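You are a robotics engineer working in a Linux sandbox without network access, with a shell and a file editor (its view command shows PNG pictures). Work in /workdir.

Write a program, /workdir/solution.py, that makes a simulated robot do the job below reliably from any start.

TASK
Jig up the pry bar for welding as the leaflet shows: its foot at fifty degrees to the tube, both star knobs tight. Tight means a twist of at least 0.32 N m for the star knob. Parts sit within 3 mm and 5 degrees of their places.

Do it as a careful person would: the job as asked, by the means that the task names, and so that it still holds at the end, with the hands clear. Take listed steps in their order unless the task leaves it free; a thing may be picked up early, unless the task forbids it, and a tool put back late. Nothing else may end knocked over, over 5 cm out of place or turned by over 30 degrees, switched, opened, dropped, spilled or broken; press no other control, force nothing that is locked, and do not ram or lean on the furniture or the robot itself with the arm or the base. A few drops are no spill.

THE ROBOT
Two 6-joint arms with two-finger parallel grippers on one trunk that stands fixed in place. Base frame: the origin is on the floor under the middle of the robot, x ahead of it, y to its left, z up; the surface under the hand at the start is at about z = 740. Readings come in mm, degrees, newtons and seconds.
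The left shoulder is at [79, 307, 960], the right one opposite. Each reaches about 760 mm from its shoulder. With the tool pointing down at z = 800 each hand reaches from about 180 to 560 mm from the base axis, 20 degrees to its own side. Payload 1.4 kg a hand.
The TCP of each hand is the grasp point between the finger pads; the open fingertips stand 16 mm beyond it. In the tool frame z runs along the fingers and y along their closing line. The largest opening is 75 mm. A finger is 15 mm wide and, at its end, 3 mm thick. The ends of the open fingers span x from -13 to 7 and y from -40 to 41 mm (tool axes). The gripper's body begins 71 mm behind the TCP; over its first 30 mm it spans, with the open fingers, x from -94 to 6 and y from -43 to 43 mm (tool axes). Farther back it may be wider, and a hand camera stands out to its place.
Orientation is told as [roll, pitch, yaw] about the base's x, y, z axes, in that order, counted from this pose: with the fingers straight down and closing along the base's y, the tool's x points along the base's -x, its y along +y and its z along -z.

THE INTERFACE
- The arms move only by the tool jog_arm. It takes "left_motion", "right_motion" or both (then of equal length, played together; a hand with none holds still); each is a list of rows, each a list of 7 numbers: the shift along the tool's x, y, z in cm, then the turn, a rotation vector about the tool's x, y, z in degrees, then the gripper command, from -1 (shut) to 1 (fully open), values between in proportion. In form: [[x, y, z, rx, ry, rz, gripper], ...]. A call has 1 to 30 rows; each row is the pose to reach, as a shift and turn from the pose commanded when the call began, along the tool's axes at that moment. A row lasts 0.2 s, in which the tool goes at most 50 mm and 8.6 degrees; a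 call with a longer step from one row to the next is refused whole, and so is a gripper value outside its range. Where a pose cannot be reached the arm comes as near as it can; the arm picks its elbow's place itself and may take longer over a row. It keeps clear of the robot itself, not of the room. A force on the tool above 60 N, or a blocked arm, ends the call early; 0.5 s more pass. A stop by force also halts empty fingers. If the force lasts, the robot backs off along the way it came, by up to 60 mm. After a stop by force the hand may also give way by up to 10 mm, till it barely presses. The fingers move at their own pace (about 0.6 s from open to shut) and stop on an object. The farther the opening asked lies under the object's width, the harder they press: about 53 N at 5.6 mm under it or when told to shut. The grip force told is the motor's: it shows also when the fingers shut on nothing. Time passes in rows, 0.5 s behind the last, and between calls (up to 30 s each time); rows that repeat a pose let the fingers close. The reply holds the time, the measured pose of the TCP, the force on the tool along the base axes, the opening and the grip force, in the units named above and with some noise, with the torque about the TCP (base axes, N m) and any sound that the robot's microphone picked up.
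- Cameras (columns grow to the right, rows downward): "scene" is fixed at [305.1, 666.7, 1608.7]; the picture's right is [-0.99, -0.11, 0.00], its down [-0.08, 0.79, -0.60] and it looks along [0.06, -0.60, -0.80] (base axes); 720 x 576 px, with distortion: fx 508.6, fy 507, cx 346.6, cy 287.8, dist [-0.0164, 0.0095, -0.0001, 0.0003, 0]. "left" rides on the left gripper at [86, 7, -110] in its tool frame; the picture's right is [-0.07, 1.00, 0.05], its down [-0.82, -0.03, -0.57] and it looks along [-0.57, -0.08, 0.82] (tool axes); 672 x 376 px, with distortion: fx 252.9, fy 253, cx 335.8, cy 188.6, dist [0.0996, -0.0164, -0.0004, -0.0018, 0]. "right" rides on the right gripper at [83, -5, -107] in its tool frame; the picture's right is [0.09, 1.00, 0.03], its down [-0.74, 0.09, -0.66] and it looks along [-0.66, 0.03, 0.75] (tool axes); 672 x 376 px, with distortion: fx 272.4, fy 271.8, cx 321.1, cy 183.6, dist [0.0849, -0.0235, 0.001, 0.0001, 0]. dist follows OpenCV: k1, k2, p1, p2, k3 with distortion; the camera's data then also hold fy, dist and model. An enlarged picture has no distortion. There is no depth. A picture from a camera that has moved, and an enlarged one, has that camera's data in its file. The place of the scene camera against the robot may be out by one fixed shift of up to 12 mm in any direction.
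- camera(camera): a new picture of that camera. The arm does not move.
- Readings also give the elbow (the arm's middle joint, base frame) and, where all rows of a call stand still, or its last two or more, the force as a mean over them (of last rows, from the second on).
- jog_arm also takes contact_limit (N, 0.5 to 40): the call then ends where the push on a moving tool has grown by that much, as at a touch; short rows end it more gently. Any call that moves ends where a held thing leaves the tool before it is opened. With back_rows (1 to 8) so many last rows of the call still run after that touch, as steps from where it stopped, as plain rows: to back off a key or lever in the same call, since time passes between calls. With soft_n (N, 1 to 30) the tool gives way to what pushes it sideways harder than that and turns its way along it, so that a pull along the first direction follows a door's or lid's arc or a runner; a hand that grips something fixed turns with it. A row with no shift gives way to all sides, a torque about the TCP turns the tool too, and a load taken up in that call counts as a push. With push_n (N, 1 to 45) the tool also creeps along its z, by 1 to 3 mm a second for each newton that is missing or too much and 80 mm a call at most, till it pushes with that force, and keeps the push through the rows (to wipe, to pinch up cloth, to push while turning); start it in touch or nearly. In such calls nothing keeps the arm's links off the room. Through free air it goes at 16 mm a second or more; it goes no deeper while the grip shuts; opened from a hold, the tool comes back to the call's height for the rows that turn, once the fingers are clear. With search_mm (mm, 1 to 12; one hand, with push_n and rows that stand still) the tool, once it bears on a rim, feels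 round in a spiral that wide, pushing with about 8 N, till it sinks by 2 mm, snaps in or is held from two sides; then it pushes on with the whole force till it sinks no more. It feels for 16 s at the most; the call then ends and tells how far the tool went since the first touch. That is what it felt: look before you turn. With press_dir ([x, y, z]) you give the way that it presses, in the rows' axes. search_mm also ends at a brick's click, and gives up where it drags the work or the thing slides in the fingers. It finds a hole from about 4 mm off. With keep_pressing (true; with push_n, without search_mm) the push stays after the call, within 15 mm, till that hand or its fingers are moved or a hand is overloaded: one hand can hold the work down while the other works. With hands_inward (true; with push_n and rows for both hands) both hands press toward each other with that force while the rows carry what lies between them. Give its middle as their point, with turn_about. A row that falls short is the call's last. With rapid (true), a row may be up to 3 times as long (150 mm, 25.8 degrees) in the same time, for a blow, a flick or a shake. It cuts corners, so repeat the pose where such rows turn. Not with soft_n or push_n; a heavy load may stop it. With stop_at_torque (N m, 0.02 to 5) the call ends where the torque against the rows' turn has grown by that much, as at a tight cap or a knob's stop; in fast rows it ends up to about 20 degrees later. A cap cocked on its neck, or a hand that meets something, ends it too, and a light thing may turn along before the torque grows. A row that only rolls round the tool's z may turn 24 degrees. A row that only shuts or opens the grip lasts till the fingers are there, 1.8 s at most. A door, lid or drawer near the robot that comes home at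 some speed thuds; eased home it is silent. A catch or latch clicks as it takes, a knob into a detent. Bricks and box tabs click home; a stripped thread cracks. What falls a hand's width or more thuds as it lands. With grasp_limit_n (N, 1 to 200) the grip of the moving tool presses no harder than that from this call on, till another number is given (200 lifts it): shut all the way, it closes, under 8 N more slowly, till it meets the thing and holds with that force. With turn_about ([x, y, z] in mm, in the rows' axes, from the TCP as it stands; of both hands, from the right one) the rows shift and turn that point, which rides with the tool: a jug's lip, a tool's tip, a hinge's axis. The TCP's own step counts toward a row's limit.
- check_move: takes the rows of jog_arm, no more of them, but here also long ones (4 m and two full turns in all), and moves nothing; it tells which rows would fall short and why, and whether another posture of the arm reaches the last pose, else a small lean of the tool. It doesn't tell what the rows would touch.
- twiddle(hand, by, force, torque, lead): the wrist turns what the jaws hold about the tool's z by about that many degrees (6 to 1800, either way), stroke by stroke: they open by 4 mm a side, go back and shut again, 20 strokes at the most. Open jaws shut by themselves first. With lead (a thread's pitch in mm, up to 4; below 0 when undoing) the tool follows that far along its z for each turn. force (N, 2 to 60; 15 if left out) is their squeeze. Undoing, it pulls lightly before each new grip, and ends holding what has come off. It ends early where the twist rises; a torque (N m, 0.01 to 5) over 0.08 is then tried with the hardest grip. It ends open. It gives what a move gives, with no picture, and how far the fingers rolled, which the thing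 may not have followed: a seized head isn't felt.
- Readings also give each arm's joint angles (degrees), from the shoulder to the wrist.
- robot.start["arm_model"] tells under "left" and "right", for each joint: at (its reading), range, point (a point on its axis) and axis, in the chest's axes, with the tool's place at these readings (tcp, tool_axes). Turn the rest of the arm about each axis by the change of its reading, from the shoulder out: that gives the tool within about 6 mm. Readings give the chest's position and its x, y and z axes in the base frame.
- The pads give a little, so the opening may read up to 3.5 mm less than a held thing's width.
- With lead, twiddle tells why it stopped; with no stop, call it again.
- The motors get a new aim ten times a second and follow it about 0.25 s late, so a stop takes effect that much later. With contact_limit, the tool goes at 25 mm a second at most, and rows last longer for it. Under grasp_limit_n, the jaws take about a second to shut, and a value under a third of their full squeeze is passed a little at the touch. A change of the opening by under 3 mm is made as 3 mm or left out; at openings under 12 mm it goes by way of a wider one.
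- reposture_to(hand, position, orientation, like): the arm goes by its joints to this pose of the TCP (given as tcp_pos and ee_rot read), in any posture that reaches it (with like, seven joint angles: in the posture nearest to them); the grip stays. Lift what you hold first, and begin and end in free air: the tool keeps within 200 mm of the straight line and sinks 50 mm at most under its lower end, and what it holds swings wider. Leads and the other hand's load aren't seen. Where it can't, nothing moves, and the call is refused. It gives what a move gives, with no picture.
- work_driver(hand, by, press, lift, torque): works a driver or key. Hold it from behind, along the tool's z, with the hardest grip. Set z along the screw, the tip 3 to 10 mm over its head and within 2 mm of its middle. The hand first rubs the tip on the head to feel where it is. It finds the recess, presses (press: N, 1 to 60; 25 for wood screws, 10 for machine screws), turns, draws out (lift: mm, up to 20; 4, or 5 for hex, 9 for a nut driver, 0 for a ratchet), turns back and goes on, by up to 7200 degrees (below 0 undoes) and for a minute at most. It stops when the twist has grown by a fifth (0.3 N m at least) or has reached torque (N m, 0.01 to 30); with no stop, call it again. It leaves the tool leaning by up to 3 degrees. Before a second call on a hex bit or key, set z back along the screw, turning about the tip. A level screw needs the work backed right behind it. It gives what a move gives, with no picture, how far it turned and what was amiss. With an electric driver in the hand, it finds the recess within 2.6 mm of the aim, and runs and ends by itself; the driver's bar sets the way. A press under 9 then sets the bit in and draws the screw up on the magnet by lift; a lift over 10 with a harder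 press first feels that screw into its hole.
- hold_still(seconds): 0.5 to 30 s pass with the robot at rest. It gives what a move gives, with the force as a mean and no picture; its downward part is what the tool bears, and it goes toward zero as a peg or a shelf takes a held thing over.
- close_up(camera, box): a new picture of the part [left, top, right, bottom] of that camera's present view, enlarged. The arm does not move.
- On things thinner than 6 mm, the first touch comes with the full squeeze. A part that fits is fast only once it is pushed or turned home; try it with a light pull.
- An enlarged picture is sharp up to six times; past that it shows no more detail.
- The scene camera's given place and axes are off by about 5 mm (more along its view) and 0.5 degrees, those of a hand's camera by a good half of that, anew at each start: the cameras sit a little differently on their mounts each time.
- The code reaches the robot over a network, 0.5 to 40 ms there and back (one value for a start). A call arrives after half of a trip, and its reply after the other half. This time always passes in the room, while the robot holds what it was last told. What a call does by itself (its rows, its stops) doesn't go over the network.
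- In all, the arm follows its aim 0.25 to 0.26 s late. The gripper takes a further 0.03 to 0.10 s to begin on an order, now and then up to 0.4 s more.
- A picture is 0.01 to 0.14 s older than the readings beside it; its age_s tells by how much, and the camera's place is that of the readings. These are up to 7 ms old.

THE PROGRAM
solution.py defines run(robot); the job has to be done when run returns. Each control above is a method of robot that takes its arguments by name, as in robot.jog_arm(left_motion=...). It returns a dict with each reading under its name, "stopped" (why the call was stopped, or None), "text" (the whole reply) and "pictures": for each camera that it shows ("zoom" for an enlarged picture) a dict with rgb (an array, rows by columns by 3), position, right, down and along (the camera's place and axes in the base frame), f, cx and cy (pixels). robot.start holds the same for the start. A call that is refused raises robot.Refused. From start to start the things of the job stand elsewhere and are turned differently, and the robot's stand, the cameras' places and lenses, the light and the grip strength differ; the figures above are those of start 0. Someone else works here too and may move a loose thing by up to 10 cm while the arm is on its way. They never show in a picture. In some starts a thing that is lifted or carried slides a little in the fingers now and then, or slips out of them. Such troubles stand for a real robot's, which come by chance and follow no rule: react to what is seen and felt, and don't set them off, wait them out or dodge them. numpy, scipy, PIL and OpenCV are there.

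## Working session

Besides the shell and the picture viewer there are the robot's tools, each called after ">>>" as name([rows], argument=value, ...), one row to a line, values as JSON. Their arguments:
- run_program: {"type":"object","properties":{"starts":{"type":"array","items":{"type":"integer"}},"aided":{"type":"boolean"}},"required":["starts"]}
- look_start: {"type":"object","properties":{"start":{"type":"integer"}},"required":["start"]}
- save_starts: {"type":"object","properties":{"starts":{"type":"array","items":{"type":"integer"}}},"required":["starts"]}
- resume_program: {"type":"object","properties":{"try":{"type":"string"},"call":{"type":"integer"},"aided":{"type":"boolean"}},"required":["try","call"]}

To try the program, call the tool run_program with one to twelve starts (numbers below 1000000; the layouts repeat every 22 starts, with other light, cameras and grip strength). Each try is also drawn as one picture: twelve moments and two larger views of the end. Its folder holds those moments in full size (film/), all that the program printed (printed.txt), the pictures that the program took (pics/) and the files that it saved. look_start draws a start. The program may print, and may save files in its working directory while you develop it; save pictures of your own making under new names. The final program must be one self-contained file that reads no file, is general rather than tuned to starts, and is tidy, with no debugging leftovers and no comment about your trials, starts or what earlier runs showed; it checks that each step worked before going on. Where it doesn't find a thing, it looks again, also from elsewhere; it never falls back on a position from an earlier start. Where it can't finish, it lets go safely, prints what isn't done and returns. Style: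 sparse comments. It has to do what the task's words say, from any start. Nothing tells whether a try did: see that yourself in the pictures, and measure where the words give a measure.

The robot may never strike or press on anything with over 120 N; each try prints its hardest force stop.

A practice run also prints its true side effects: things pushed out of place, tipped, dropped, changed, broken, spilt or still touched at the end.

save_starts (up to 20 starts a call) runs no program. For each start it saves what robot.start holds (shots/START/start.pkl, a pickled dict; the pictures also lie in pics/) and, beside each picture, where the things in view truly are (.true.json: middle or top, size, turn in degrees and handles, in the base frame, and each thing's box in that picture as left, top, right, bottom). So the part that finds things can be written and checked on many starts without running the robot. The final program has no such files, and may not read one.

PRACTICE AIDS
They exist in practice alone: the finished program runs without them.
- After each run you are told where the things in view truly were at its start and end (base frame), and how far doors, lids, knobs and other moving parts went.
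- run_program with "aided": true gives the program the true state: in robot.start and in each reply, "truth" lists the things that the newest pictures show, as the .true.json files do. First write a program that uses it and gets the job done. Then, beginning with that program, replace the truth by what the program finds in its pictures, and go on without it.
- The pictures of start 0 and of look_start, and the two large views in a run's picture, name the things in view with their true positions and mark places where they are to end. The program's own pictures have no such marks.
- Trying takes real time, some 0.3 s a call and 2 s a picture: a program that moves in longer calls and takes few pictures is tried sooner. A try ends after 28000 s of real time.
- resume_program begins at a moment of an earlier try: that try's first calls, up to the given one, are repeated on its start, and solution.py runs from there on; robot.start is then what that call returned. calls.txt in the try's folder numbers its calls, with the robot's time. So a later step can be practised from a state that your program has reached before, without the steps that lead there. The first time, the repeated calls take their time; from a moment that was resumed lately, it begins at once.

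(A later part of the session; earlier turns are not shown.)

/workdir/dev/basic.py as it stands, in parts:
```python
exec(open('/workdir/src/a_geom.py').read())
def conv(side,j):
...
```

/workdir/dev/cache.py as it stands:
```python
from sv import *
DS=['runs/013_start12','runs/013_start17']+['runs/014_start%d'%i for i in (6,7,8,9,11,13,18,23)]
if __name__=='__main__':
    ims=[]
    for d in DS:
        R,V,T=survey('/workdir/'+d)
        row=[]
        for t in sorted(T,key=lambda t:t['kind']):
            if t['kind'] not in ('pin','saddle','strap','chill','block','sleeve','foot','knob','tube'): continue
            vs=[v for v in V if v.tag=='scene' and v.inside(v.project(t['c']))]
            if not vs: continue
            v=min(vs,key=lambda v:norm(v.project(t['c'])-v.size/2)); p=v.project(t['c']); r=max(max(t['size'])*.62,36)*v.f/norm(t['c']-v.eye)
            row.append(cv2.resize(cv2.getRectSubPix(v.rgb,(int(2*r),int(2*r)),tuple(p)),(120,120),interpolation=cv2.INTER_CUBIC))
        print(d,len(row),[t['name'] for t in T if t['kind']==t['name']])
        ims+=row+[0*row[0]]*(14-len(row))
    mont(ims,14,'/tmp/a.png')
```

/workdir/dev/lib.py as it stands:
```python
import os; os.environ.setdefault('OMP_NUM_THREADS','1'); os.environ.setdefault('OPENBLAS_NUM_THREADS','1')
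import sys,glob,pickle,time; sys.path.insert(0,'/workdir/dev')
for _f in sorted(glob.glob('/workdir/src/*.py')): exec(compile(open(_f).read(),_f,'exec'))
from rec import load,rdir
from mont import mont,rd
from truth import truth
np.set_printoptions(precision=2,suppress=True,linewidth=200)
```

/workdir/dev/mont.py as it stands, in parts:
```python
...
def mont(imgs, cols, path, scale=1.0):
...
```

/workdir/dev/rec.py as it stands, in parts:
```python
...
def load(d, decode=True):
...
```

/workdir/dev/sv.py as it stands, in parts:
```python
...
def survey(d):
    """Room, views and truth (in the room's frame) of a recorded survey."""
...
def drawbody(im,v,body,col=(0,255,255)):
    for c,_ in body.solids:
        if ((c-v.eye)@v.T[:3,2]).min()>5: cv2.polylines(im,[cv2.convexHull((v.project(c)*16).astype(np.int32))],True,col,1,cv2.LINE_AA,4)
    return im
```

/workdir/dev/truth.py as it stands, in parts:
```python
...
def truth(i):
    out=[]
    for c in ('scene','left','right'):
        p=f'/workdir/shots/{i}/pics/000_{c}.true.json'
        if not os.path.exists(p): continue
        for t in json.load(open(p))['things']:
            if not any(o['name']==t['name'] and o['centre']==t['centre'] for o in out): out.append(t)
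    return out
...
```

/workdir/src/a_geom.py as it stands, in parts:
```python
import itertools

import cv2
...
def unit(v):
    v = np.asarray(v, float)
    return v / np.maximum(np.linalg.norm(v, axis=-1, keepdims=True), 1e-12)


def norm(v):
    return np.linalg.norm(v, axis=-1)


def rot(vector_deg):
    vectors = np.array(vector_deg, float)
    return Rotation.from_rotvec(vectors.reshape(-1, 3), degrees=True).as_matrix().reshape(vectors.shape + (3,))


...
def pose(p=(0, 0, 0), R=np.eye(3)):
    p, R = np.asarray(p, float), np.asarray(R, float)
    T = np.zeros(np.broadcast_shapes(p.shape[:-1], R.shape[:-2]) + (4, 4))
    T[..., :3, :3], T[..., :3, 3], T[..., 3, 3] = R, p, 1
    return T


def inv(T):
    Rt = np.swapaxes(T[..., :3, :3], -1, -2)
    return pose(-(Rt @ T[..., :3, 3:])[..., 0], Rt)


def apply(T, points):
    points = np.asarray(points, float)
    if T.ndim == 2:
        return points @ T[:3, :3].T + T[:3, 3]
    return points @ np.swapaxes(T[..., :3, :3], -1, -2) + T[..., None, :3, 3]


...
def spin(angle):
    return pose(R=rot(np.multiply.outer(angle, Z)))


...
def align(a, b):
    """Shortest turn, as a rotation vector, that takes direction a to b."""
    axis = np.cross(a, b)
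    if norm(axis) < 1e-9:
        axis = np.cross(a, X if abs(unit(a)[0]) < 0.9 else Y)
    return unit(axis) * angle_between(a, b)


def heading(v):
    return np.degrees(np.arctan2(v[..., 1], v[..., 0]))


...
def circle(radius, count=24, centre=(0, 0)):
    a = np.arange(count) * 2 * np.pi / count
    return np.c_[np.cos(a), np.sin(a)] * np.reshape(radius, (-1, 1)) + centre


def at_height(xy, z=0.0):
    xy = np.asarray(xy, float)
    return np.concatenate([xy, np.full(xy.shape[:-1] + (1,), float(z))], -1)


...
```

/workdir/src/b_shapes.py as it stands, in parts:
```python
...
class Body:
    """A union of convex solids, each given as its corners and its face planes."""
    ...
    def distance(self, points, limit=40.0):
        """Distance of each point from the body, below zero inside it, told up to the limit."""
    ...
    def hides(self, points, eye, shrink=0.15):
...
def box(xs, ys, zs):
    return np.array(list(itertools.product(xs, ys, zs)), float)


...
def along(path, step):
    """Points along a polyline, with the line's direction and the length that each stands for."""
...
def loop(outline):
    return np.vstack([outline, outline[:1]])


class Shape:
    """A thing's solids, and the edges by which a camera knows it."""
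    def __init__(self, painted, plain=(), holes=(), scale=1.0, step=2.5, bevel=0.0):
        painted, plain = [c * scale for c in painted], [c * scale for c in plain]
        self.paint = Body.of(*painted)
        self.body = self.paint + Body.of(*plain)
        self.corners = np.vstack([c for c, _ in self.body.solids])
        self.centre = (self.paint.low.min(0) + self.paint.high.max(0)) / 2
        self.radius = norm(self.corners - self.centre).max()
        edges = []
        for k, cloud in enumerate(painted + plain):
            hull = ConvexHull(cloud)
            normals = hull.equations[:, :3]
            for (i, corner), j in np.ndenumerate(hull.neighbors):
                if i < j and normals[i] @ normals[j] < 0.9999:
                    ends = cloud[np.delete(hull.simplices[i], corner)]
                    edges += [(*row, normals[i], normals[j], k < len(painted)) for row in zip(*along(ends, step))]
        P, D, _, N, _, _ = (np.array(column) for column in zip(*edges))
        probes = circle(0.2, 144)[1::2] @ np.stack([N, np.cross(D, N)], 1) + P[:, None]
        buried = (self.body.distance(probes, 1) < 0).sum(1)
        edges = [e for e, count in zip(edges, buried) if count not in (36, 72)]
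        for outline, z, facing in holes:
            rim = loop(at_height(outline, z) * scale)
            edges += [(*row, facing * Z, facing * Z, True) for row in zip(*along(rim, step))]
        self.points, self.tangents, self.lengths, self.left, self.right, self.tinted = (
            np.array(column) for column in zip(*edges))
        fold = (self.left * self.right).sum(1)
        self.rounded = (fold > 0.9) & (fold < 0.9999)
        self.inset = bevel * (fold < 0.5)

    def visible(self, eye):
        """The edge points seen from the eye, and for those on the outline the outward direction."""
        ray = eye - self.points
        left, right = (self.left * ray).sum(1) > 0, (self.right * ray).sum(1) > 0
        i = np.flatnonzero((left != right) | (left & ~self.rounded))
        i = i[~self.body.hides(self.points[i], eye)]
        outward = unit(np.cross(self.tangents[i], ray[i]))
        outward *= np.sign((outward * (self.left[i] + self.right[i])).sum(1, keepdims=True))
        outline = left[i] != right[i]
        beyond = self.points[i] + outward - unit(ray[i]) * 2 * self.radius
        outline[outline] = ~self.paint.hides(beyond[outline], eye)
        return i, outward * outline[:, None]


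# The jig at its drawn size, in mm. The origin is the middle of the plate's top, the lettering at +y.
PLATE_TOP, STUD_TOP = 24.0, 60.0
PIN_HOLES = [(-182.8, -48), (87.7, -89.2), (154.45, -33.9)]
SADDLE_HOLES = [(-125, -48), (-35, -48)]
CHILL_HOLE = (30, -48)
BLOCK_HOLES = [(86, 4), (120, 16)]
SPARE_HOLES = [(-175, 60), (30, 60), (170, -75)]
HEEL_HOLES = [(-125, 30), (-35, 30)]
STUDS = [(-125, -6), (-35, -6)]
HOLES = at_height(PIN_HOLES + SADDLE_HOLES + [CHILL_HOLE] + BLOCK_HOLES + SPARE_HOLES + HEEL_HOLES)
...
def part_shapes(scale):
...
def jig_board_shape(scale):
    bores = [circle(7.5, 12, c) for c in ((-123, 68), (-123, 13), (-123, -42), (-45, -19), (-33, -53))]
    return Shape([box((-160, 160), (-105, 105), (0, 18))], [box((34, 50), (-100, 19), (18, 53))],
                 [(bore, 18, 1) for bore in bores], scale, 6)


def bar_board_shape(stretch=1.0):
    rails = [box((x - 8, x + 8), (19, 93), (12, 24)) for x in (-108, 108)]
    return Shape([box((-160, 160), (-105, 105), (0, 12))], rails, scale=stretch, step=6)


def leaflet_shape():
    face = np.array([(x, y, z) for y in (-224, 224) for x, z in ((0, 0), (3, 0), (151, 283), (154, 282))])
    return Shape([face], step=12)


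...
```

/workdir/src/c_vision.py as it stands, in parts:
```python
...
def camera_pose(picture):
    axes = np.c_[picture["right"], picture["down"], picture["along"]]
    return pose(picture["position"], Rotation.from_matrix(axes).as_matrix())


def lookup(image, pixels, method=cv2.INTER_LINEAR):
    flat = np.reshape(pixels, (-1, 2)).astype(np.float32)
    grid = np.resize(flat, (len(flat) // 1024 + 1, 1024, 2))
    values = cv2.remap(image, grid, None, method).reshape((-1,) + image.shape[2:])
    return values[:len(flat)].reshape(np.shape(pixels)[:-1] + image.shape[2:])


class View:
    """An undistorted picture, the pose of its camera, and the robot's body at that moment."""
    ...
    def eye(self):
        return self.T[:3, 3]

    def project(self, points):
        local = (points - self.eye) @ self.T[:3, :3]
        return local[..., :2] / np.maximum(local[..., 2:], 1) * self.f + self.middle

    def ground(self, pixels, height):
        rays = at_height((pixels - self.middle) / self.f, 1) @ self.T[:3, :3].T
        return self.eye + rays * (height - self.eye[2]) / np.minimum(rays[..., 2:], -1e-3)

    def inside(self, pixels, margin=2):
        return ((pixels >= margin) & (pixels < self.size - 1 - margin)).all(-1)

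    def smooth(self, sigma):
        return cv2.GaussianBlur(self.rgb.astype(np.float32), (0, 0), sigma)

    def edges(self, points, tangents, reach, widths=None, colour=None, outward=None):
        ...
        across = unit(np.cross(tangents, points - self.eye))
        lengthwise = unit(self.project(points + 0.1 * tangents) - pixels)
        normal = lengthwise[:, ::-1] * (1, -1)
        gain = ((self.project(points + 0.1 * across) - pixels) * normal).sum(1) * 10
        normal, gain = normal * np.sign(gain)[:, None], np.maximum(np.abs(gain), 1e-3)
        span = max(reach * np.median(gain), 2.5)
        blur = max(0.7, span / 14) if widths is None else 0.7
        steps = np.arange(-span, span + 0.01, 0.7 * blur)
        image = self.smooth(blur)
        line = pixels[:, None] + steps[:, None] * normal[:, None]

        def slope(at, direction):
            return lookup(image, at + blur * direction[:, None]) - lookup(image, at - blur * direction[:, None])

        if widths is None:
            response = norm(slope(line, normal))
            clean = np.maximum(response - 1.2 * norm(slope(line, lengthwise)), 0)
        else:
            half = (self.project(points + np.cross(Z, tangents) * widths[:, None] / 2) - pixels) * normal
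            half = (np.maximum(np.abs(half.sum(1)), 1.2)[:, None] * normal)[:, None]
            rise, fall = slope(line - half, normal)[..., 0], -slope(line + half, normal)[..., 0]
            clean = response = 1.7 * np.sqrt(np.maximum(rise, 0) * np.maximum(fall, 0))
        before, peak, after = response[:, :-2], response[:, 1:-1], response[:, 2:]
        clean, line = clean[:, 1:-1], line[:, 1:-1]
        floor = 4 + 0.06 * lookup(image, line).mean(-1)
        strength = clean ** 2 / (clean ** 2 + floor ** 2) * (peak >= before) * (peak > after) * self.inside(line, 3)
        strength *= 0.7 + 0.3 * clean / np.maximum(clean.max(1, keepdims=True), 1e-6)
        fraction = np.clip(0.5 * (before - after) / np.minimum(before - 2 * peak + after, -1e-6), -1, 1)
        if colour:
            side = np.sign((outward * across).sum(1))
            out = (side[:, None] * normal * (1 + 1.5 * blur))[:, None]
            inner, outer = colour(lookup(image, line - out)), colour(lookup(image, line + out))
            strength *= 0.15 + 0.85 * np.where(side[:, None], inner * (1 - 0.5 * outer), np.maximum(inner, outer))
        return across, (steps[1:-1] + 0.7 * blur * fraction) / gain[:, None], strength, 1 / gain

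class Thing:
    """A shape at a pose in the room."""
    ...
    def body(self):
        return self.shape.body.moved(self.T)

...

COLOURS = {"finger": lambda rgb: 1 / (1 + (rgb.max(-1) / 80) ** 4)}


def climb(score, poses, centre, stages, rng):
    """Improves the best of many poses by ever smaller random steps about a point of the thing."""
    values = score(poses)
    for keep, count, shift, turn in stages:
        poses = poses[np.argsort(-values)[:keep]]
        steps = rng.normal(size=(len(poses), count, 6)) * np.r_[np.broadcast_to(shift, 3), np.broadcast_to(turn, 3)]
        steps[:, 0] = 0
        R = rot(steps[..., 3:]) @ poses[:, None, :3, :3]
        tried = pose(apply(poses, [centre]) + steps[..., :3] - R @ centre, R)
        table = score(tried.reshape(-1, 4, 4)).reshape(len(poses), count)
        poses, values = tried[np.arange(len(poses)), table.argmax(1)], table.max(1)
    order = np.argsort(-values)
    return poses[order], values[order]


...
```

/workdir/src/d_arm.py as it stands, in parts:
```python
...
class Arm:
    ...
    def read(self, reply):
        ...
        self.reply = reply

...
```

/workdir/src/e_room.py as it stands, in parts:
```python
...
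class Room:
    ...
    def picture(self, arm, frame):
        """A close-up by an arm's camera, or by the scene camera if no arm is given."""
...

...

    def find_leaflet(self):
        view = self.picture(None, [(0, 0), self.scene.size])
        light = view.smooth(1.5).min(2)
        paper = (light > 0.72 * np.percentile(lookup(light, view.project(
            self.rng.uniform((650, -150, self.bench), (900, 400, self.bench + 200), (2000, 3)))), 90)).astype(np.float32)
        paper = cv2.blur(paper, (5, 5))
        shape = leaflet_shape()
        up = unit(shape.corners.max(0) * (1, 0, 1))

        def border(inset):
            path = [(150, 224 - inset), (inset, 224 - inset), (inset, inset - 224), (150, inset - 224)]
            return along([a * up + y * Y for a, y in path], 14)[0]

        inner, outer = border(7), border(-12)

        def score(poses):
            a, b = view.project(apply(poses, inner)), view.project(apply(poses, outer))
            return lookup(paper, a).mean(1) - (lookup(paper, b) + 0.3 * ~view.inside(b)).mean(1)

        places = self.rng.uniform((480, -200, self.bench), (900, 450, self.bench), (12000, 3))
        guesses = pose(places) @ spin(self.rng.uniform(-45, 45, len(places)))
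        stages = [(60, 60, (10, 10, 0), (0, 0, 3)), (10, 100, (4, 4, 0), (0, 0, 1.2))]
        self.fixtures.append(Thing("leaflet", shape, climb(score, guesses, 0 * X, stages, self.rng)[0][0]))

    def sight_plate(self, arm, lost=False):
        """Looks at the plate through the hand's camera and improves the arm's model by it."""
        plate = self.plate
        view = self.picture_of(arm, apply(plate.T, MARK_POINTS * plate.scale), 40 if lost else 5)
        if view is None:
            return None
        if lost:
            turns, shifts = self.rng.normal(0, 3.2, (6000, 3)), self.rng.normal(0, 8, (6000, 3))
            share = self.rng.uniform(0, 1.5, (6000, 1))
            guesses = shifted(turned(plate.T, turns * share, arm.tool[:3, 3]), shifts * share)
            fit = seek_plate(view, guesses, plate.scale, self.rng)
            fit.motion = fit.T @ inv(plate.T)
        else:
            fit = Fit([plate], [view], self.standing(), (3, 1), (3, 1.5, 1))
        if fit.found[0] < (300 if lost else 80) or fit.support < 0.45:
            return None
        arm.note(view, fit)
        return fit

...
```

View /tmp/a.png

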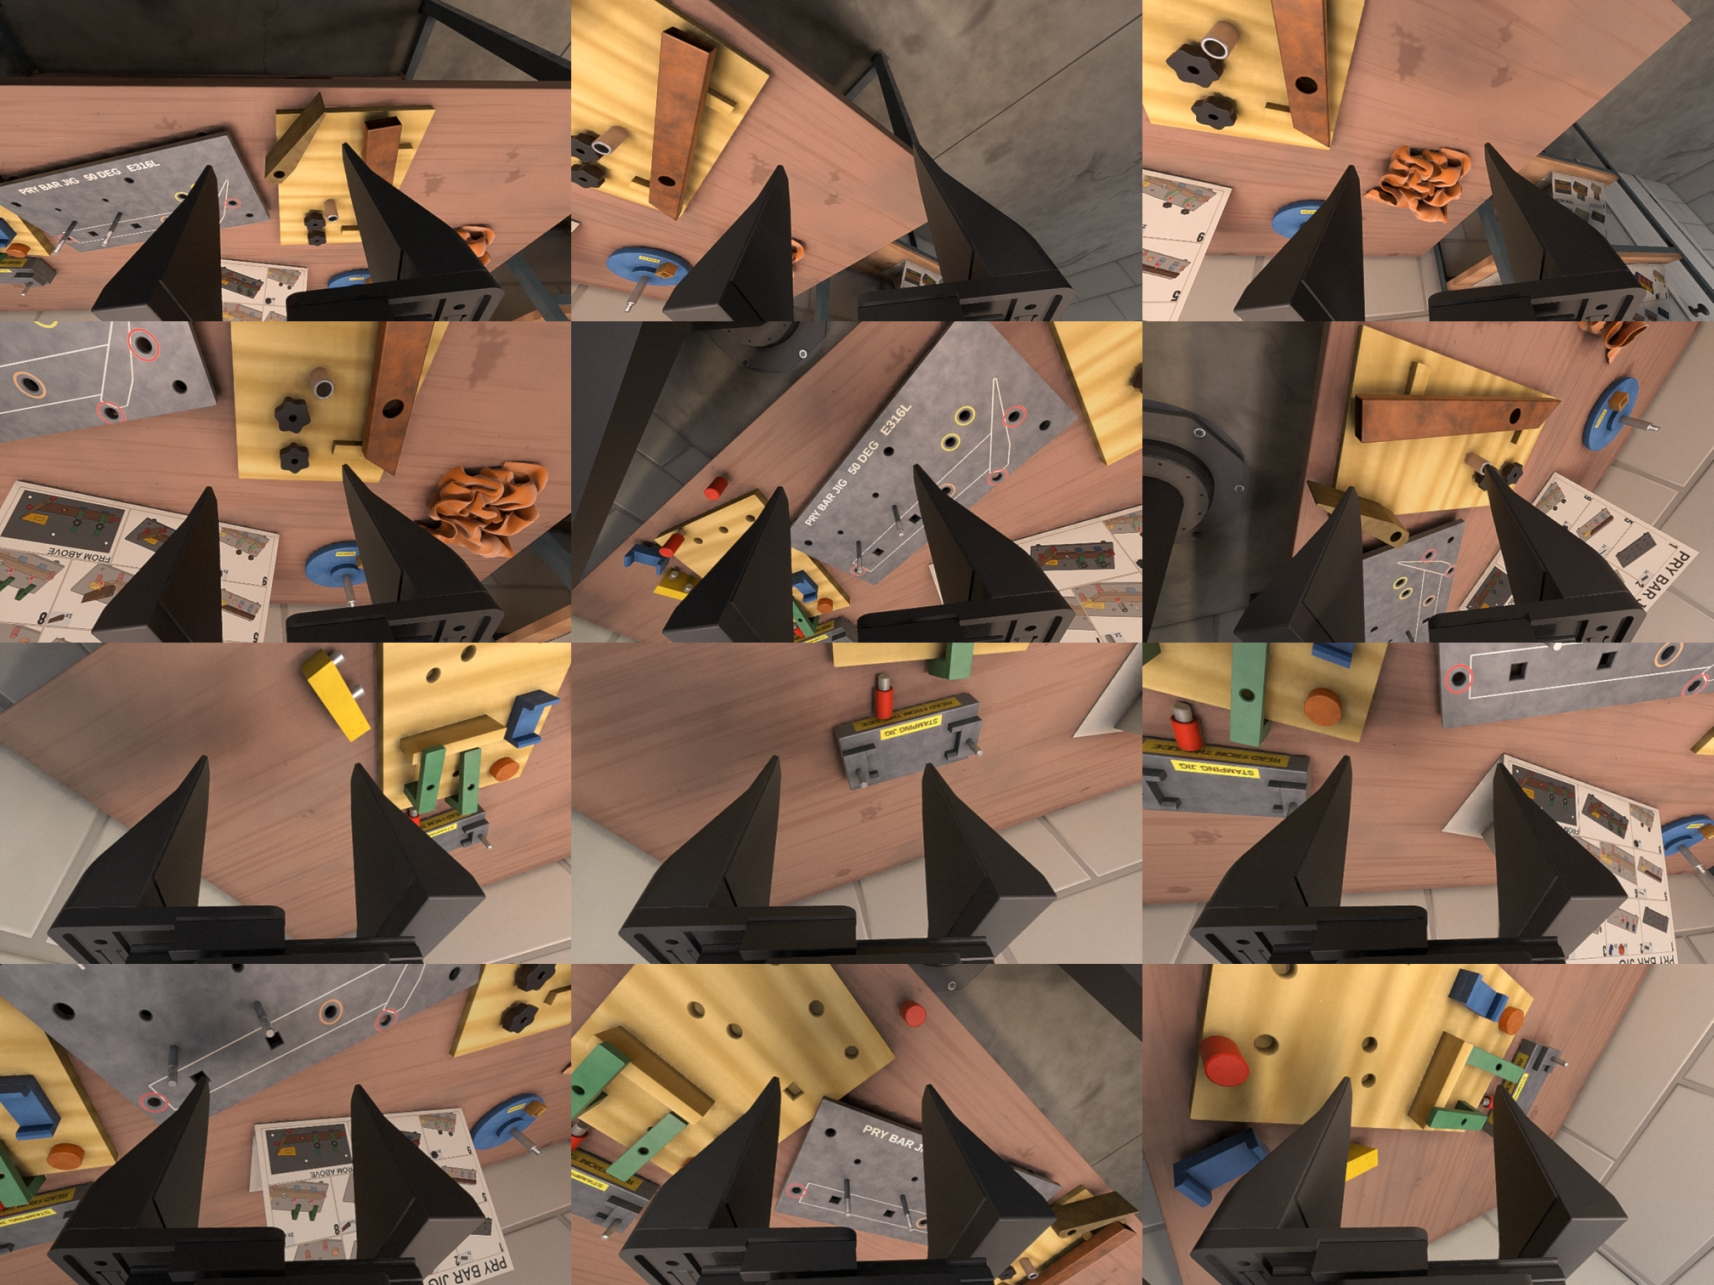

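```bash
cd /workdir/dev && cat > t1.py <<'E'
from cache import *
cols=dict(pin=(255,0,0),saddle=(0,0,255),strap=(0,170,0),chill=(255,120,0),block=(220,200,0),knob=(0,0,0),tube=(140,60,20),foot=(0,200,200),board=(255,0,255),bench=(150,150,150))
ims=[]
for d in DS:
    R,V,T=survey('/workdir/'+d); im=np.full((420,330,3),255,np.uint8)
    for a in np.arange(-1,3.1,.5): cv2.line(im,(int(100+a*100),0),(int(100+a*100),420),(225,225,225) if a else (170,170,170)); cv2.line(im,(0,int(320-a*100)),(330,int(320-a*100)),(225,225,225) if a else (170,170,170))
    P=[(t['kind'],t['c']+(Z*19 if t['kind']=='strap' and not t['tilt'] else 3*Z)+(6*X if t['kind'] in('knob',) else 0)) for t in T if t['kind'] in cols and not (t['kind']=='strap' and t['tilt'])]
    P+=[('board',np.r_[t['c'][:2]+o,R.bench+15]) for t in T if 'board' in t['name'] for o in ((-50,20),(-40,-40))]
    P+=[('bench',np.r_[R.plate.T[:2,3]+(135,o),R.bench]) for o in (-60,60)]
    for k,c in P:
        for v in V:
            if v.tag not in('scene','full'): continue
            p=v.project(c)
            if not v.inside(p,6) or v.robot_body.hides(c[None],v.eye,-3)[0]: continue
            r,g,b=np.log(np.median(cv2.getRectSubPix(v.rgb,(5,5),tuple(p)).reshape(-1,3),0)+10.)
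            cv2.circle(im,(int(100+100*(r-g)),int(320-100*(g-b))),2,cols[k],-1 if v.arm else 1)
    cv2.putText(im,d[-7:],(5,15),0,.5,(0,0,0)); ims.append(im)
mont(ims,5,'/tmp/a.png')
E
python3 t1.py
```

```text
(no output)
```

View /tmp/a.png

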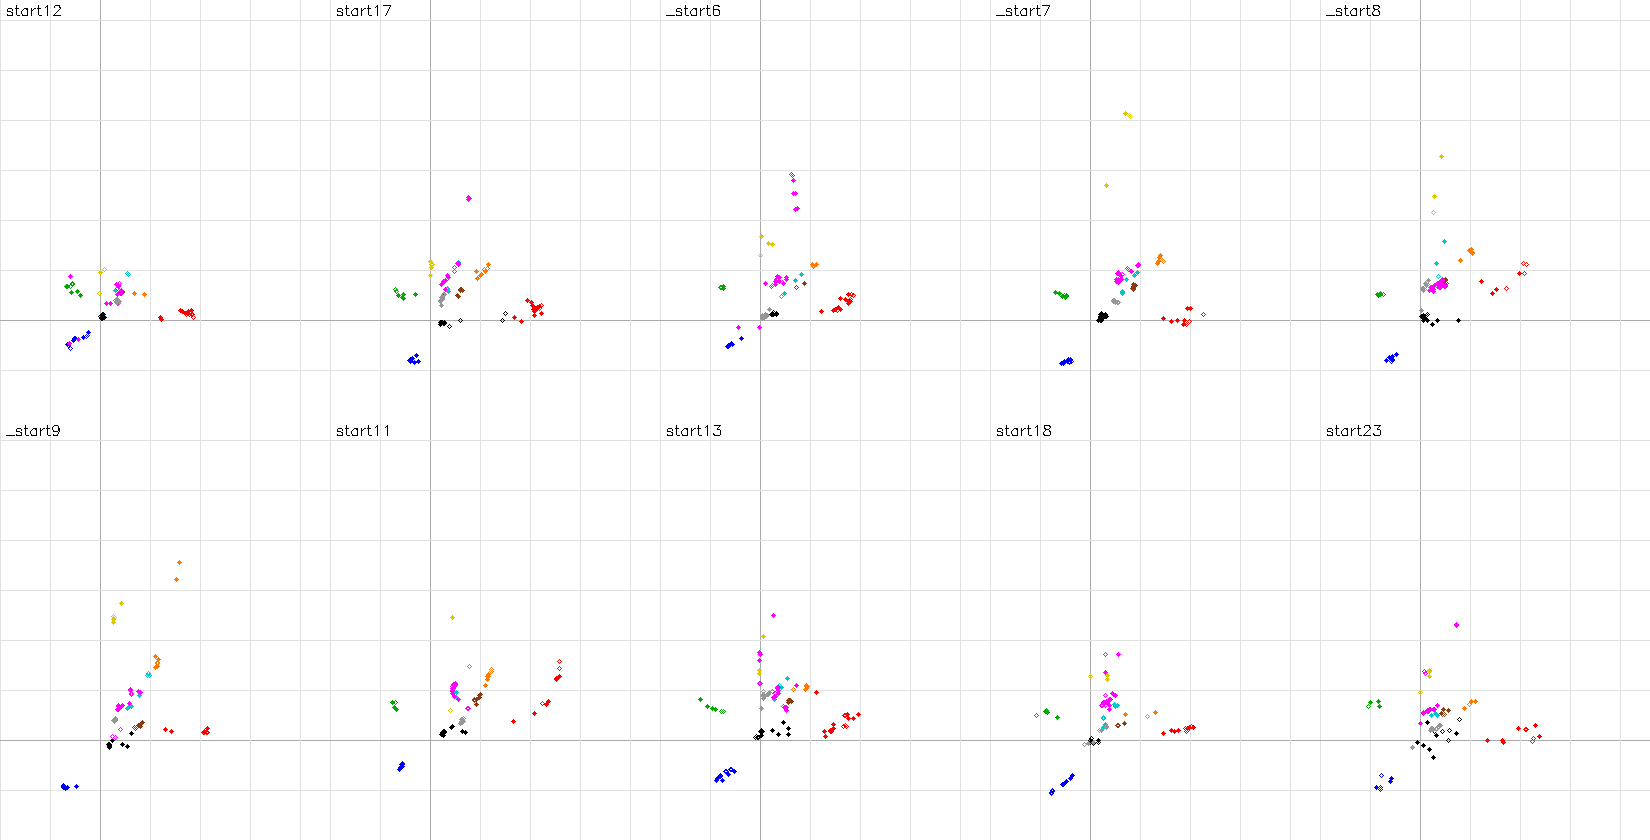

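```bash
cd /workdir && python3 - <<'E'
import re
s=open('src/b_shapes.py').read()
s=s.replace('''        self.inset = bevel * (fold < 0.5)
''','''        self.inset = bevel * (fold < 0.5)

    @functools.cached_property
    def skin(self):
        return self.body.skin(max(4.0, self.radius / 18))

    @functools.cached_property
    def filling(self):
        """Points inside the painted solids, and points just outside them."""
        cloud = np.random.default_rng(0).uniform(self.corners.min(0) - 8, self.corners.max(0) + 8, (20000, 3))
        depth = self.paint.distance(cloud, 10)
        return cloud[depth < -1], cloud[(depth > 3) & (depth < 7)]

    @functools.cached_property
    def rests(self):
        """The poses in which the thing can lie on a level top at the origin, and the tilt that each survives."""
        weight = self.filling[0].mean(0)
        planes = np.unique(ConvexHull(self.corners).equations.round(5), axis=0)
        heights = -(planes[:, :3] @ weight + planes[:, 3])
        cosines = planes[:, :3] @ planes[:, :3].T
        room = (heights - heights[:, None] * cosines) / np.sqrt(np.maximum(1 - cosines ** 2, 1e-9))
        tilts = np.degrees(np.arctan2(np.where(cosines > 0.9999, 99, room).min(1), heights))
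        return [(pose(Z * height, rot(align(plane[:3], -Z))) @ pose(-weight), tilt)
                for plane, height, tilt in zip(planes, heights, tilts) if tilt > 0]
''')
open('src/b_shapes.py','w').write(s)
s=open('src/a_geom.py').read()
s=s.replace('import itertools\n','import functools\nimport itertools\n')
open('src/a_geom.py','w').write(s)
s=open('src/c_vision.py').read()
s=s.replace('''        image = self.smooth(blur)
        line = pixels[:, None] + steps[:, None] * normal[:, None]
''','''        low, high = np.clip([pixels.min(0) - span - 12, pixels.max(0) + span + 14], 0, self.size).astype(int)
        image = cv2.GaussianBlur(self.rgb[low[1]:high[1], low[0]:high[0]].astype(np.float32), (0, 0), blur)
        line = (pixels - low)[:, None] + steps[:, None] * normal[:, None]
''').replace("* (peak > after) * self.inside(line, 3)","* (peak > after)\n        strength *= self.inside(line + low, 3)")
s=s.replace('''COLOURS = {"finger": lambda rgb: 1 / (1 + (rgb.max(-1) / 80) ** 4)}
''','''def tint(*ramps):
    """How well a colour suits a thing: a product of ramps over log(red / green) and log(green / blue)."""
    def share(rgb):
        red, green, blue = np.moveaxis(np.log(rgb + np.float32(10)), -1, 0)
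        return np.prod([np.clip((a * (red - green) + b * (green - blue) - start) / (full - start), 0, 1)
                        for a, b, start, full in ramps], 0)
    return share


def blackish(rgb):
    top = np.maximum(np.maximum(rgb[..., 0], rgb[..., 1]), rgb[..., 2])
    return tint((1, 1, 0.5, 0.25), (1, 1, -0.4, -0.2), (1, 0, -0.25, -0.12))(rgb) / (1 + (top / 150) ** 6)


COLOURS = {
    "finger": lambda rgb: 1 / (1 + (rgb.max(-1) / 80) ** 4),
    "pin": tint((1, -0.6, 0.25, 0.7)),
    "chill": tint((1, 0, 0.25, 0.6), (-0.35, 1, -0.05, 0.15)),
    "strap": tint((-1, 0, 0.0, 0.22), (0, 1, -0.05, 0.1)),
    "saddle": tint((-1, -1, 0.1, 0.4), (0, -1, -0.05, 0.08)),
    "block": tint((-0.7, 1, 0.35, 0.85)),
    "knob": blackish,
}


class Evidence:
    """What several pictures agree on in a box of space, cell by cell: colours, and level edges by direction."""

    CELL, WAYS = 4.0, 12

    def __init__(self, views, low, high, cover=Body()):
        self.low = np.asarray(low, float)
        self.size = np.ceil((high - self.low) / self.CELL).astype(int) + 1
        self.heights = self.low[2] + self.CELL * np.arange(self.size[2])
        self.views, self.masks = views, []
        for view in views:
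            pixels = np.stack(np.meshgrid(*[(np.arange(n // 8) + 0.5) * n / (n // 8) for n in view.size]), -1)
            hidden = (view.robot_body + cover).hides(view.ground(pixels, low[2]).reshape(-1, 3), view.eye, -4)
            self.masks.append(cv2.resize(np.uint8(~hidden).reshape(pixels.shape[:2]), tuple(view.size)))
        self.count = self.gather(np.float32(mask[::2, ::2]) for mask in self.masks) + 0.7

    def gather(self, half_size_images):
        total = np.zeros(self.size[::-1], np.float32)
        for view, image in zip(self.views, half_size_images):
            lens = np.array([(view.f, 0, view.middle[0]), (0, view.f, view.middle[1]), (0, 0, 2)]) @ inv(view.T)[:3]
            for layer, z in zip(total, self.heights):
                H = np.c_[lens[:, :2] * self.CELL, lens @ np.r_[self.low[:2], z, 1]]
                layer += cv2.warpPerspective(image, H, tuple(self.size[:2]), flags=cv2.WARP_INVERSE_MAP | 1)
        return total

    def votes(self, colour):
        images = (colour(cv2.pyrDown(view.rgb)) * mask[::2, ::2] for view, mask in zip(self.views, self.masks))
        return self.gather(np.float32(image) for image in images) / self.count

    @functools.cached_property
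    def edges(self):
        volume = np.zeros((self.WAYS, *self.size[::-1]), np.float16)
        for view, mask in zip(self.views, self.masks):
            image = np.log(view.smooth(1.1) + 25)
            dx, dy = (cv2.Sobel(image, -1, *order) * 1000 for order in ((1, 0), (0, 1)))
            rows, columns = np.nonzero(cv2.Canny(np.int16(dx), np.int16(dy), 90, 160, L2gradient=True) * mask)
            slopes = np.stack([dx[rows, columns], dy[rows, columns]], -1)
            slopes = slopes[np.arange(len(rows)), norm(slopes).argmax(1)]
            order = np.argsort(norm(slopes))
            pixels, slopes = np.c_[columns, rows][order], slopes[order]
            spots = view.ground(pixels, self.heights[:, None, None])
            way = heading(view.ground(pixels + unit(slopes)[:, ::-1] * (1, -1), self.low[2]) - spots[0]) * self.WAYS / 180
            cells, strength = self.cells(spots), norm(slopes) / np.hypot(norm(slopes), 180)
            for parity in (0, 1):
                nearest = np.round((way - parity) / 2).astype(int) * 2 + parity
                share = strength * np.minimum(1.6 * (1 - np.abs(way - nearest)), 1)
                volume.reshape(self.WAYS, -1)[nearest % self.WAYS, cells] += share
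        for k, count in enumerate(self.count):
            layer = np.float32(volume[:, k]) / count
            layer[:, 0, 0] = 0
            for way, image in enumerate(layer):
                volume[way, k] = 1.5 * cv2.GaussianBlur(image, (3, 3), 0.65) - 2 * cv2.blur(image, (11, 11))
        return volume

    def cells(self, points):
        """The number of the cell that holds each point; zero outside the box."""
        x, y, z = np.moveaxis(((points - self.low) / self.CELL + 1.5).astype(np.int32) - 1, -1, 0)
        inside = (x >= 0) & (y >= 0) & (z >= 0) & (x < self.size[0]) & (y < self.size[1]) & (z < self.size[2])
        return ((z * self.size[1] + y) * self.size[0] + x) * inside

    def draw(self, weights, count, known, rng):
        """Cells drawn by weight, away from known things: their middles, and their layers in a stack of volumes."""
        numbers = np.flatnonzero(weights > 0.1)
        layers, cells = np.divmod(numbers, self.size.prod())
        points = self.low + self.CELL * np.stack(np.unravel_index(cells, self.size[::-1])[::-1], 1)
        chance = np.float64(weights.ravel()[numbers]) ** 4 * (known.distance(points, 4) > 3)
        chosen = rng.choice(len(numbers), count, p=chance / chance.sum()) if chance.any() else []
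        return points[chosen], layers[chosen]

    def guesses(self, kind, shape, floor, known, rng, rests=None, ceiling=45.0):
        """Rough poses of a thing that lies on the floor or up to the ceiling above it, the likeliest first."""
        rests = np.array([T for T, _ in shape.rests] if rests is None else rests)[:, :3, :3]
        if kind in COLOURS:
            votes = self.votes(COLOURS[kind])
            contrast = ndimage.uniform_filter(votes, 3) - 1.5 * ndimage.uniform_filter(votes, (3, 19, 19))
            spots, _ = self.draw(contrast, 12000, known, rng)
            R = rot(rng.uniform(0, 360, (len(spots), 1)) * Z) @ rests[rng.integers(len(rests), size=len(spots))]
            R[::3] = rot(rng.normal(0, 300, (len(R[::3]), 3)))
            R[1::6] = rot(rng.uniform(0, 360, (len(R[1::6]), 1)) * Z)
            anchors = shape.filling[0][rng.integers(len(shape.filling[0]), size=len(spots))]
            inner, outer = (points[:70] for points in shape.filling)

            def score(poses):
                return votes.take(self.cells(apply(poses, inner))).mean(1) - 0.8 * votes.take(
                    self.cells(apply(poses, outer))).mean(1)
        else:
            outlines = [self.level_edges(shape, rest, rng) for rest in rests]
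            points, tangents = (np.array(column) for column in zip(*outlines))
            spots, ways = self.draw(self.edges, 150000, known, rng)
            face, index = rng.integers(len(rests), size=len(spots)), rng.integers(points.shape[1], size=len(spots))
            yaw = (ways + rng.uniform(-0.5, 0.5, len(spots))) * 180 / self.WAYS + 180 * rng.integers(2, size=len(spots))
            yaw -= heading((rests[face] @ tangents[face, index, :, None])[..., 0])
            R, anchors = rot(yaw[:, None] * Z) @ rests[face], points[face, index]

            def score(poses):
                face = (poses[:, 2, :3] @ rests[:, 2].T).argmax(1)
                way = np.round(heading(tangents[face] @ np.swapaxes(poses[:, :3, :3], 1, 2)) * self.WAYS / 180)
                cells = self.cells(apply(poses, points[face])) + way.astype(int) % self.WAYS * self.size.prod()
                return np.float32(self.edges.take(cells)).mean(1)

        poses = pose(spots - (R @ anchors[..., None])[..., 0], R)
        lowest = (R[:, 2] @ shape.corners[::-(-len(shape.corners) // 40)].T).min(1) + poses[:, 2, 3]
        poses = poses[(lowest > floor - 5) & (lowest < floor + ceiling)]
        if not len(poses):
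            return poses
        turn = min(200 / shape.radius, 9) * np.array([1, 1, 1] if kind in COLOURS else [0.5, 0.5, 1])
        stages = [(300, 20, 4, 1.5 * turn), (150, 30, 3, turn), (80, 40, 2, turn), (50, 50, 1.2, 0.6 * turn)]
        return climb(score, poses, shape.centre, stages, rng)[0]

    @staticmethod
    def level_edges(shape, rest, rng, count=70):
        """Points and directions of the level edges that show from above."""
        i, _ = shape.visible(shape.centre + 2000 * rest[2])
        i = i[np.abs(shape.tangents[i] @ rest[2]) < 0.4]
        sides = [shape.visible(shape.centre + at_height(xy, 600) @ rest)[0] for xy in circle(400, 3)]
        i = np.concatenate([i] + [j[np.abs(shape.tangents[j] @ rest[2]) < 0.4] for j in sides])
        i = np.sort(i)[((np.arange(count) + rng.uniform()) * len(i) / count).astype(int)]
        return shape.points[i], shape.tangents[i]
''')
s=s.replace("    values = score(poses)\n","    values = np.concatenate([score(poses[i:i + 4000]) for i in range(0, len(poses), 4000)])\n")
open('src/c_vision.py','w').write(s)
E
cd dev && cat > t1.py <<'E'
from cache import *
def tc(S): return (S.corners.min(0)+S.corners.max(0))/2
for d in DS:
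    R,V,T=survey('/workdir/'+d); t0=time.time(); sh=part_shapes(R.plate.scale); sh['jig parts board']=jig_board_shape(R.plate.scale); sh['bar parts board']=bar_board_shape(1.0)
    V=[v for v in V if v.tag in('scene','full')]; t1=time.time()
    E=Evidence(V,at_height(AREA[0],R.bench-4),at_height(AREA[1],R.bench+72)); E.edges; t2=time.time(); out=[]
    for k,S in sh.items():
        G=E.guesses(k,S,R.bench,R.plate.body,R.rng,*(([np.eye(4)],5) if 'board' in k else ())); c=apply(G,[tc(S)])[:,0]
        o=[]
        for t in T:
            if t['kind']==k:
                e=norm(c-t['c']); j=np.flatnonzero(e<(20 if 'board' in k else 9)); o.append('%d:%.0f'%(j[0],e[j[0]]) if len(j) else 'X')
        out.append(k[:3]+' '+','.join(o))
    print(d[-7:],'%.1f %.1f %.1f'%(t1-t0,t2-t1,time.time()-t2),' | '.join(out))
E
python3 t1.py
```

```text
start12 0.2 1.6 4.5 pin X,X,0:3 | chi X | sad 0:8,X | blo X | tub X | sle 35:2 | foo X | str 13:4,0:2 | kno 2:8,11:8 | jig 0:3 | bar X
start17 0.2 2.0 4.4 pin X,X,0:7 | chi 0:5 | sad X,0:5 | blo 36:7 | tub 0:3 | sle 0:5 | foo X | str 12:6,0:3 | kno X,4:9 | jig 0:4 | bar 0:15
_start6 0.2 1.5 4.7 pin 1:9,16:3,31:4 | chi 14:6 | sad 0:4,21:6 | blo 22:8 | tub 2:8 | sle X | foo 3:7 | str 0:4,X | kno X,8:2 | jig 0:4 | bar 0:5
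_start7 0.2 1.8 4.4 pin X,X,0:5 | chi 1:3 | sad 10:4,0:2 | blo 44:7 | tub X | sle X | foo X | str 2:9,X | kno 33:2,0:2 | jig 0:5 | bar 39:12
_start8 0.2 1.8 4.7 pin 0:7,X,X | chi X | sad 1:6,0:7 | blo 21:6 | tub 6:5 | sle X | foo X | str 2:4,9:4 | kno 0:4,38:3 | jig X | bar X
_start9 0.2 1.5 4.7 pin 1:4,X,X | chi 0:6 | sad 27:3,45:4 | blo 15:9 | tub X | sle 4:1 | foo X | str 0:7,22:6 | kno 6:5,0:5 | jig X | bar X
start11 0.2 1.4 4.4 pin X,0:7,X | chi 0:3 | sad 44:7,0:7 | blo 4:8 | tub 9:7 | sle 16:7 | foo 8:6 | str 0:8,18:4 | kno X,0:7 | jig 0:7 | bar 5:5
start13 0.2 1.7 4.9 pin X,X,17:5 | chi X | sad 1:5,28:2 | blo X | tub X | sle X | foo X | str 4:8,0:6 | kno 7:2,0:4 | jig 0:5 | bar X
start18 0.2 1.8 4.3 pin 24:4,0:5,41:3 | chi 2:2 | sad 0:2,28:6 | blo 36:6 | tub X | sle X | foo X | str 0:7,21:7 | kno 0:5,X | jig 0:5 | bar X
start23 0.2 1.5 4.7 pin 10:6,X,0:7 | chi 2:8 | sad 2:8,4:3 | blo X | tub 3:4 | sle X | foo X | str 35:5,3:8 | kno X,9:4 | jig 0:6 | bar 19:9
```

```bash
cd /workdir/dev && cat > t2.py <<'E'
from cache import *
ims=[]
for d in (DS[4],DS[7]):
    R,V,T=survey('/workdir/'+d)
    V=[v for v in V if v.tag in('scene','full')]
    E=Evidence(V,at_height(AREA[0],R.bench-4),at_height(AREA[1],R.bench+72)); e=np.float32(E.edges).max(0)
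    u=lambda a:cv2.resize(np.uint8(np.clip(a,0,1)*255),None,fx=2.4,fy=2.4,interpolation=0)
    ims+=[u(np.dstack([e[12:].max(0),e[7:12].max(0),e[:7].max(0)])*2),u(E.count[5]/9),u(np.dstack([E.votes(COLOURS[k]).max(0) for k in ('pin','strap','saddle')])),u(np.dstack([E.votes(COLOURS[k]).max(0) for k in ('chill','block','knob')]))]
mont(ims,2,'/tmp/a.png')
E
python3 t2.py
```

```text
(no output)
```

View /tmp/a.png

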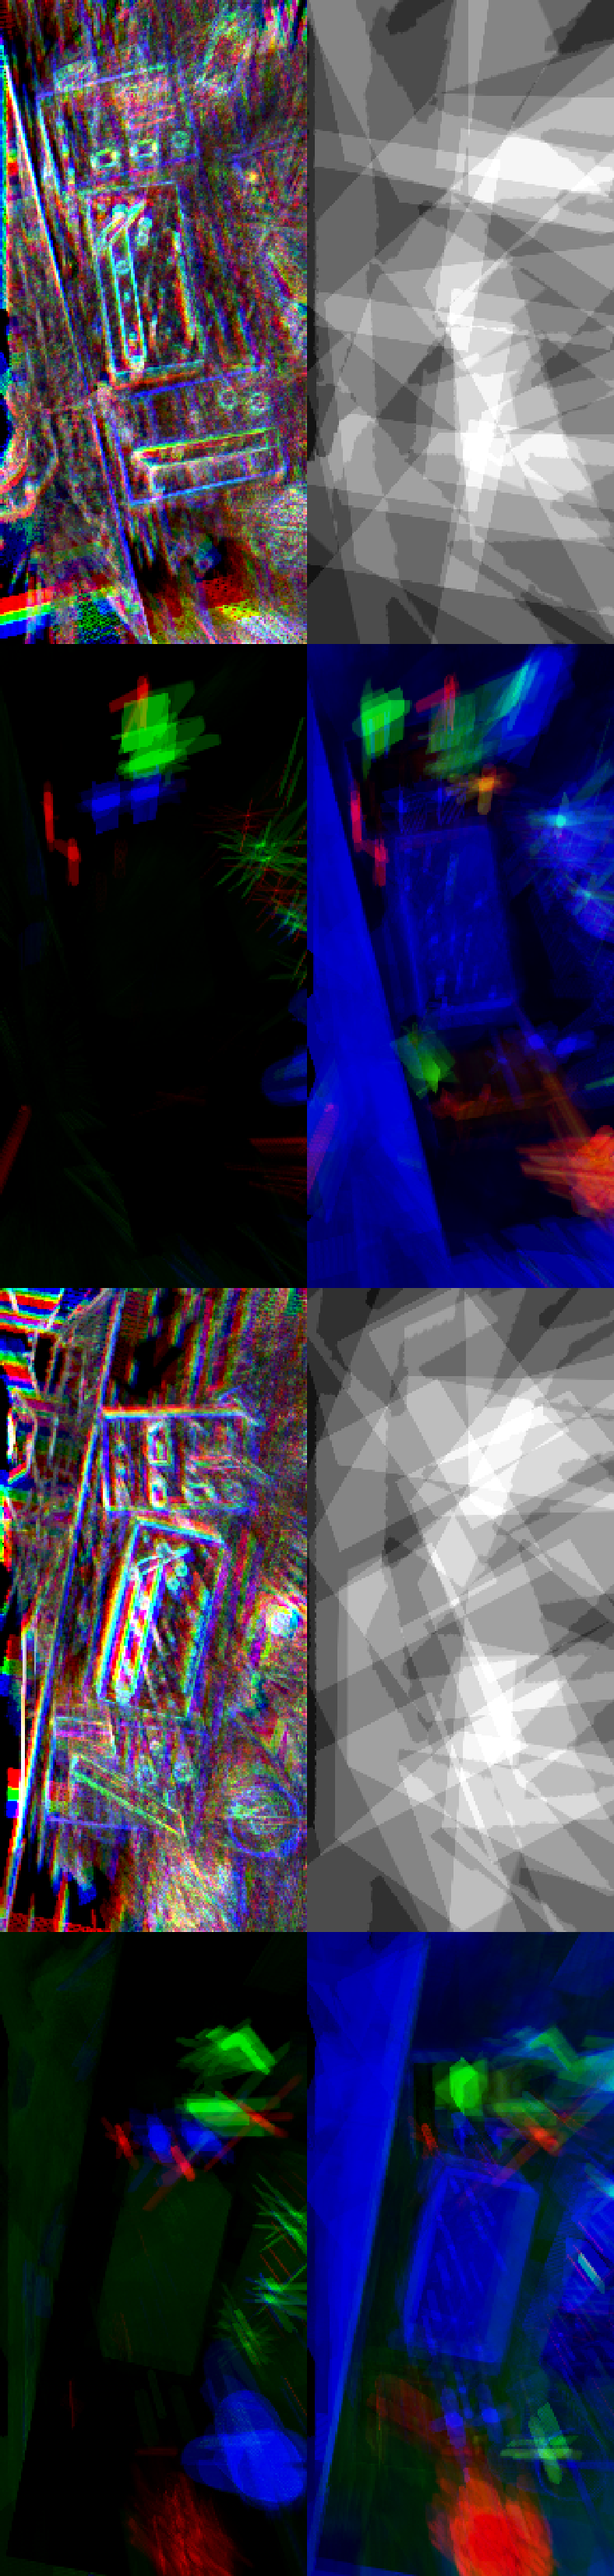

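```bash
cd /workdir && python3 - <<'E'
s=open('src/e_room.py').read()
a=s.index('    def find_leaflet'); b=s.index('    def sight_plate')
s=s[:a]+'''    def find_leaflet(self):
        view = self.picture(None, [(0, 0), self.scene.size])
        self.leaflet = seek_leaflet(view, at_height(self.plate.T[:2, 3], self.bench), self.rng)
        self.fixtures.append(self.leaflet)

'''+s[b:]
open('src/e_room.py','w').write(s)
s=open('src/b_shapes.py').read()
s=s.replace('def leaflet_shape():','def leaflet_shape(scale=1.0):').replace('return Shape([face], step=12)','return Shape([face], scale=scale, step=12)')
open('src/b_shapes.py','w').write(s)
s=open('src/c_vision.py').read()
s+='''

def seek_leaflet(view, plate_centre, rng):
    """The leaflet that leans behind the plate: a light border round much print."""
    light = np.log(view.smooth(1.0).min(2) + 10)
    ink = cv2.morphologyEx(light, cv2.MORPH_BLACKHAT, np.ones((13, 13)))
    paper = light + ink
    printed = np.minimum(cv2.blur(np.float32((ink > 0.45) & (paper > np.log(130))), (21, 21)) * 8, 1)
    light = cv2.blur(light, (3, 3))
    places = plate_centre + rng.normal((200, 30, 0), (70, 110, 0), (8000, 3))
    guesses, best = pose(places) @ spin(rng.uniform(-45, 45, len(places))), []
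    for scale in (0.9, 0.96, 1.02, 1.08):
        def border(inset):
            up, side = 320 * scale - inset, 224 * scale - inset
            corners = [(up, side), (inset, side), (inset, -side), (up, -side)]
            return along(loop([a * unit((151, 0, 283)) + y * Y for a, y in corners]), 25)[0]

        inner = border(6)
        outer = inner + (inner - inner.mean(0)) * (0.11, 0.08, 0.11)
        page, beyond = np.vstack([border(50), border(110)]), border(-40)[::2]

        def score(poses):
            a, b, c, d = (view.project(apply(poses, points)) for points in (inner, outer, page, beyond))
            step = np.tanh(3 * (lookup(light, a) - lookup(light, b))) * view.inside(b)
            return step.mean(1) + lookup(printed, c).mean(1) - 0.5 * lookup(printed, d).mean(1)

        poses, values = climb(score, guesses, 0 * X, [(40, 60, (12, 12, 0), (0, 0, 3)), (8, 100, (4, 4, 0), (0, 0, 1))], rng)
        best.append((values[0], scale, poses[0]))
    _, scale, T = max(best)
    return Thing("leaflet", leaflet_shape(scale), T)
'''
open('src/c_vision.py','w').write(s)
E
cd dev && cat > t1.py <<'E'
from sv import *
ims=[]
for i in range(32):
    if i==19: continue
    st=pickle.load(open(f'/workdir/shots/{i}/start.pkl','rb')); p=st['pictures']['scene']; v=View(p,camera_pose(p),None); pl=[t for t in truth(i) if t['name']=='jig plate'][0]
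    c=np.r_[pl['centre'][:2],pl['foot_top_z'][0]]; t0=time.time(); L=seek_leaflet(v,c,np.random.default_rng(0))
    print(i,(L.T[:2,3]-c[:2]).round(),round(heading(L.T[:3,0])),round(L.shape.corners[:,1].max()/224,2),end=' | ')
    ims.append(drawbody(v.rgb.copy(),v,L.body,(255,0,0))[:460,:420])
print(time.time()-t0)
mont(ims,8,'/tmp/a.png',.48)
E
python3 t1.py
```

```text
0 [165. -16.] -18 0.96 | 1 [199.  63.] 24 0.9 | 2 [238.  39.] 20 0.9 | 3 [245.   0.] -1 0.96 | 4 [244.   6.] -7 0.96 | 5 [262. -38.] -10 0.96 | 6 [197. 189.] 16 0.9 | 7 [221.  22.] 1 0.96 | 8 [265. -29.] -20 0.96 | 9 [225.  52.] -5 1.02 | 10 [193.  58.] 23 1.02 | 11 [253.  94.] -25 0.9 | 12 [182. 109.] -5 0.96 | 13 [219.   3.] 19 1.02 | 14 [160. -48.] -13 0.9 | 15 [163. -49.] -9 0.96 | 16 [185.  28.] -14 0.96 | 17 [291. -25.] 10 0.96 | 18 [ 208. -144.] -37 0.9 | 20 [231.  50.] 1 0.9 | 21 [242.  86.] 17 0.96 | 22 [171. -11.] -17 1.02 | 23 [202.  76.] 25 0.9 | 24 [211.  17.] 15 0.9 | 25 [235.  -9.] 1 1.02 | 26 [253.  -7.] -7 0.96 | 27 [232. -22.] -9 0.96 | 28 [195. 183.] 15 0.9 | 29 [209.  15.] 0 0.96 | 30 [271. -45.] -20 0.96 | 31 [211.  59.] -4 1.02 | 0.6489579677581787
```

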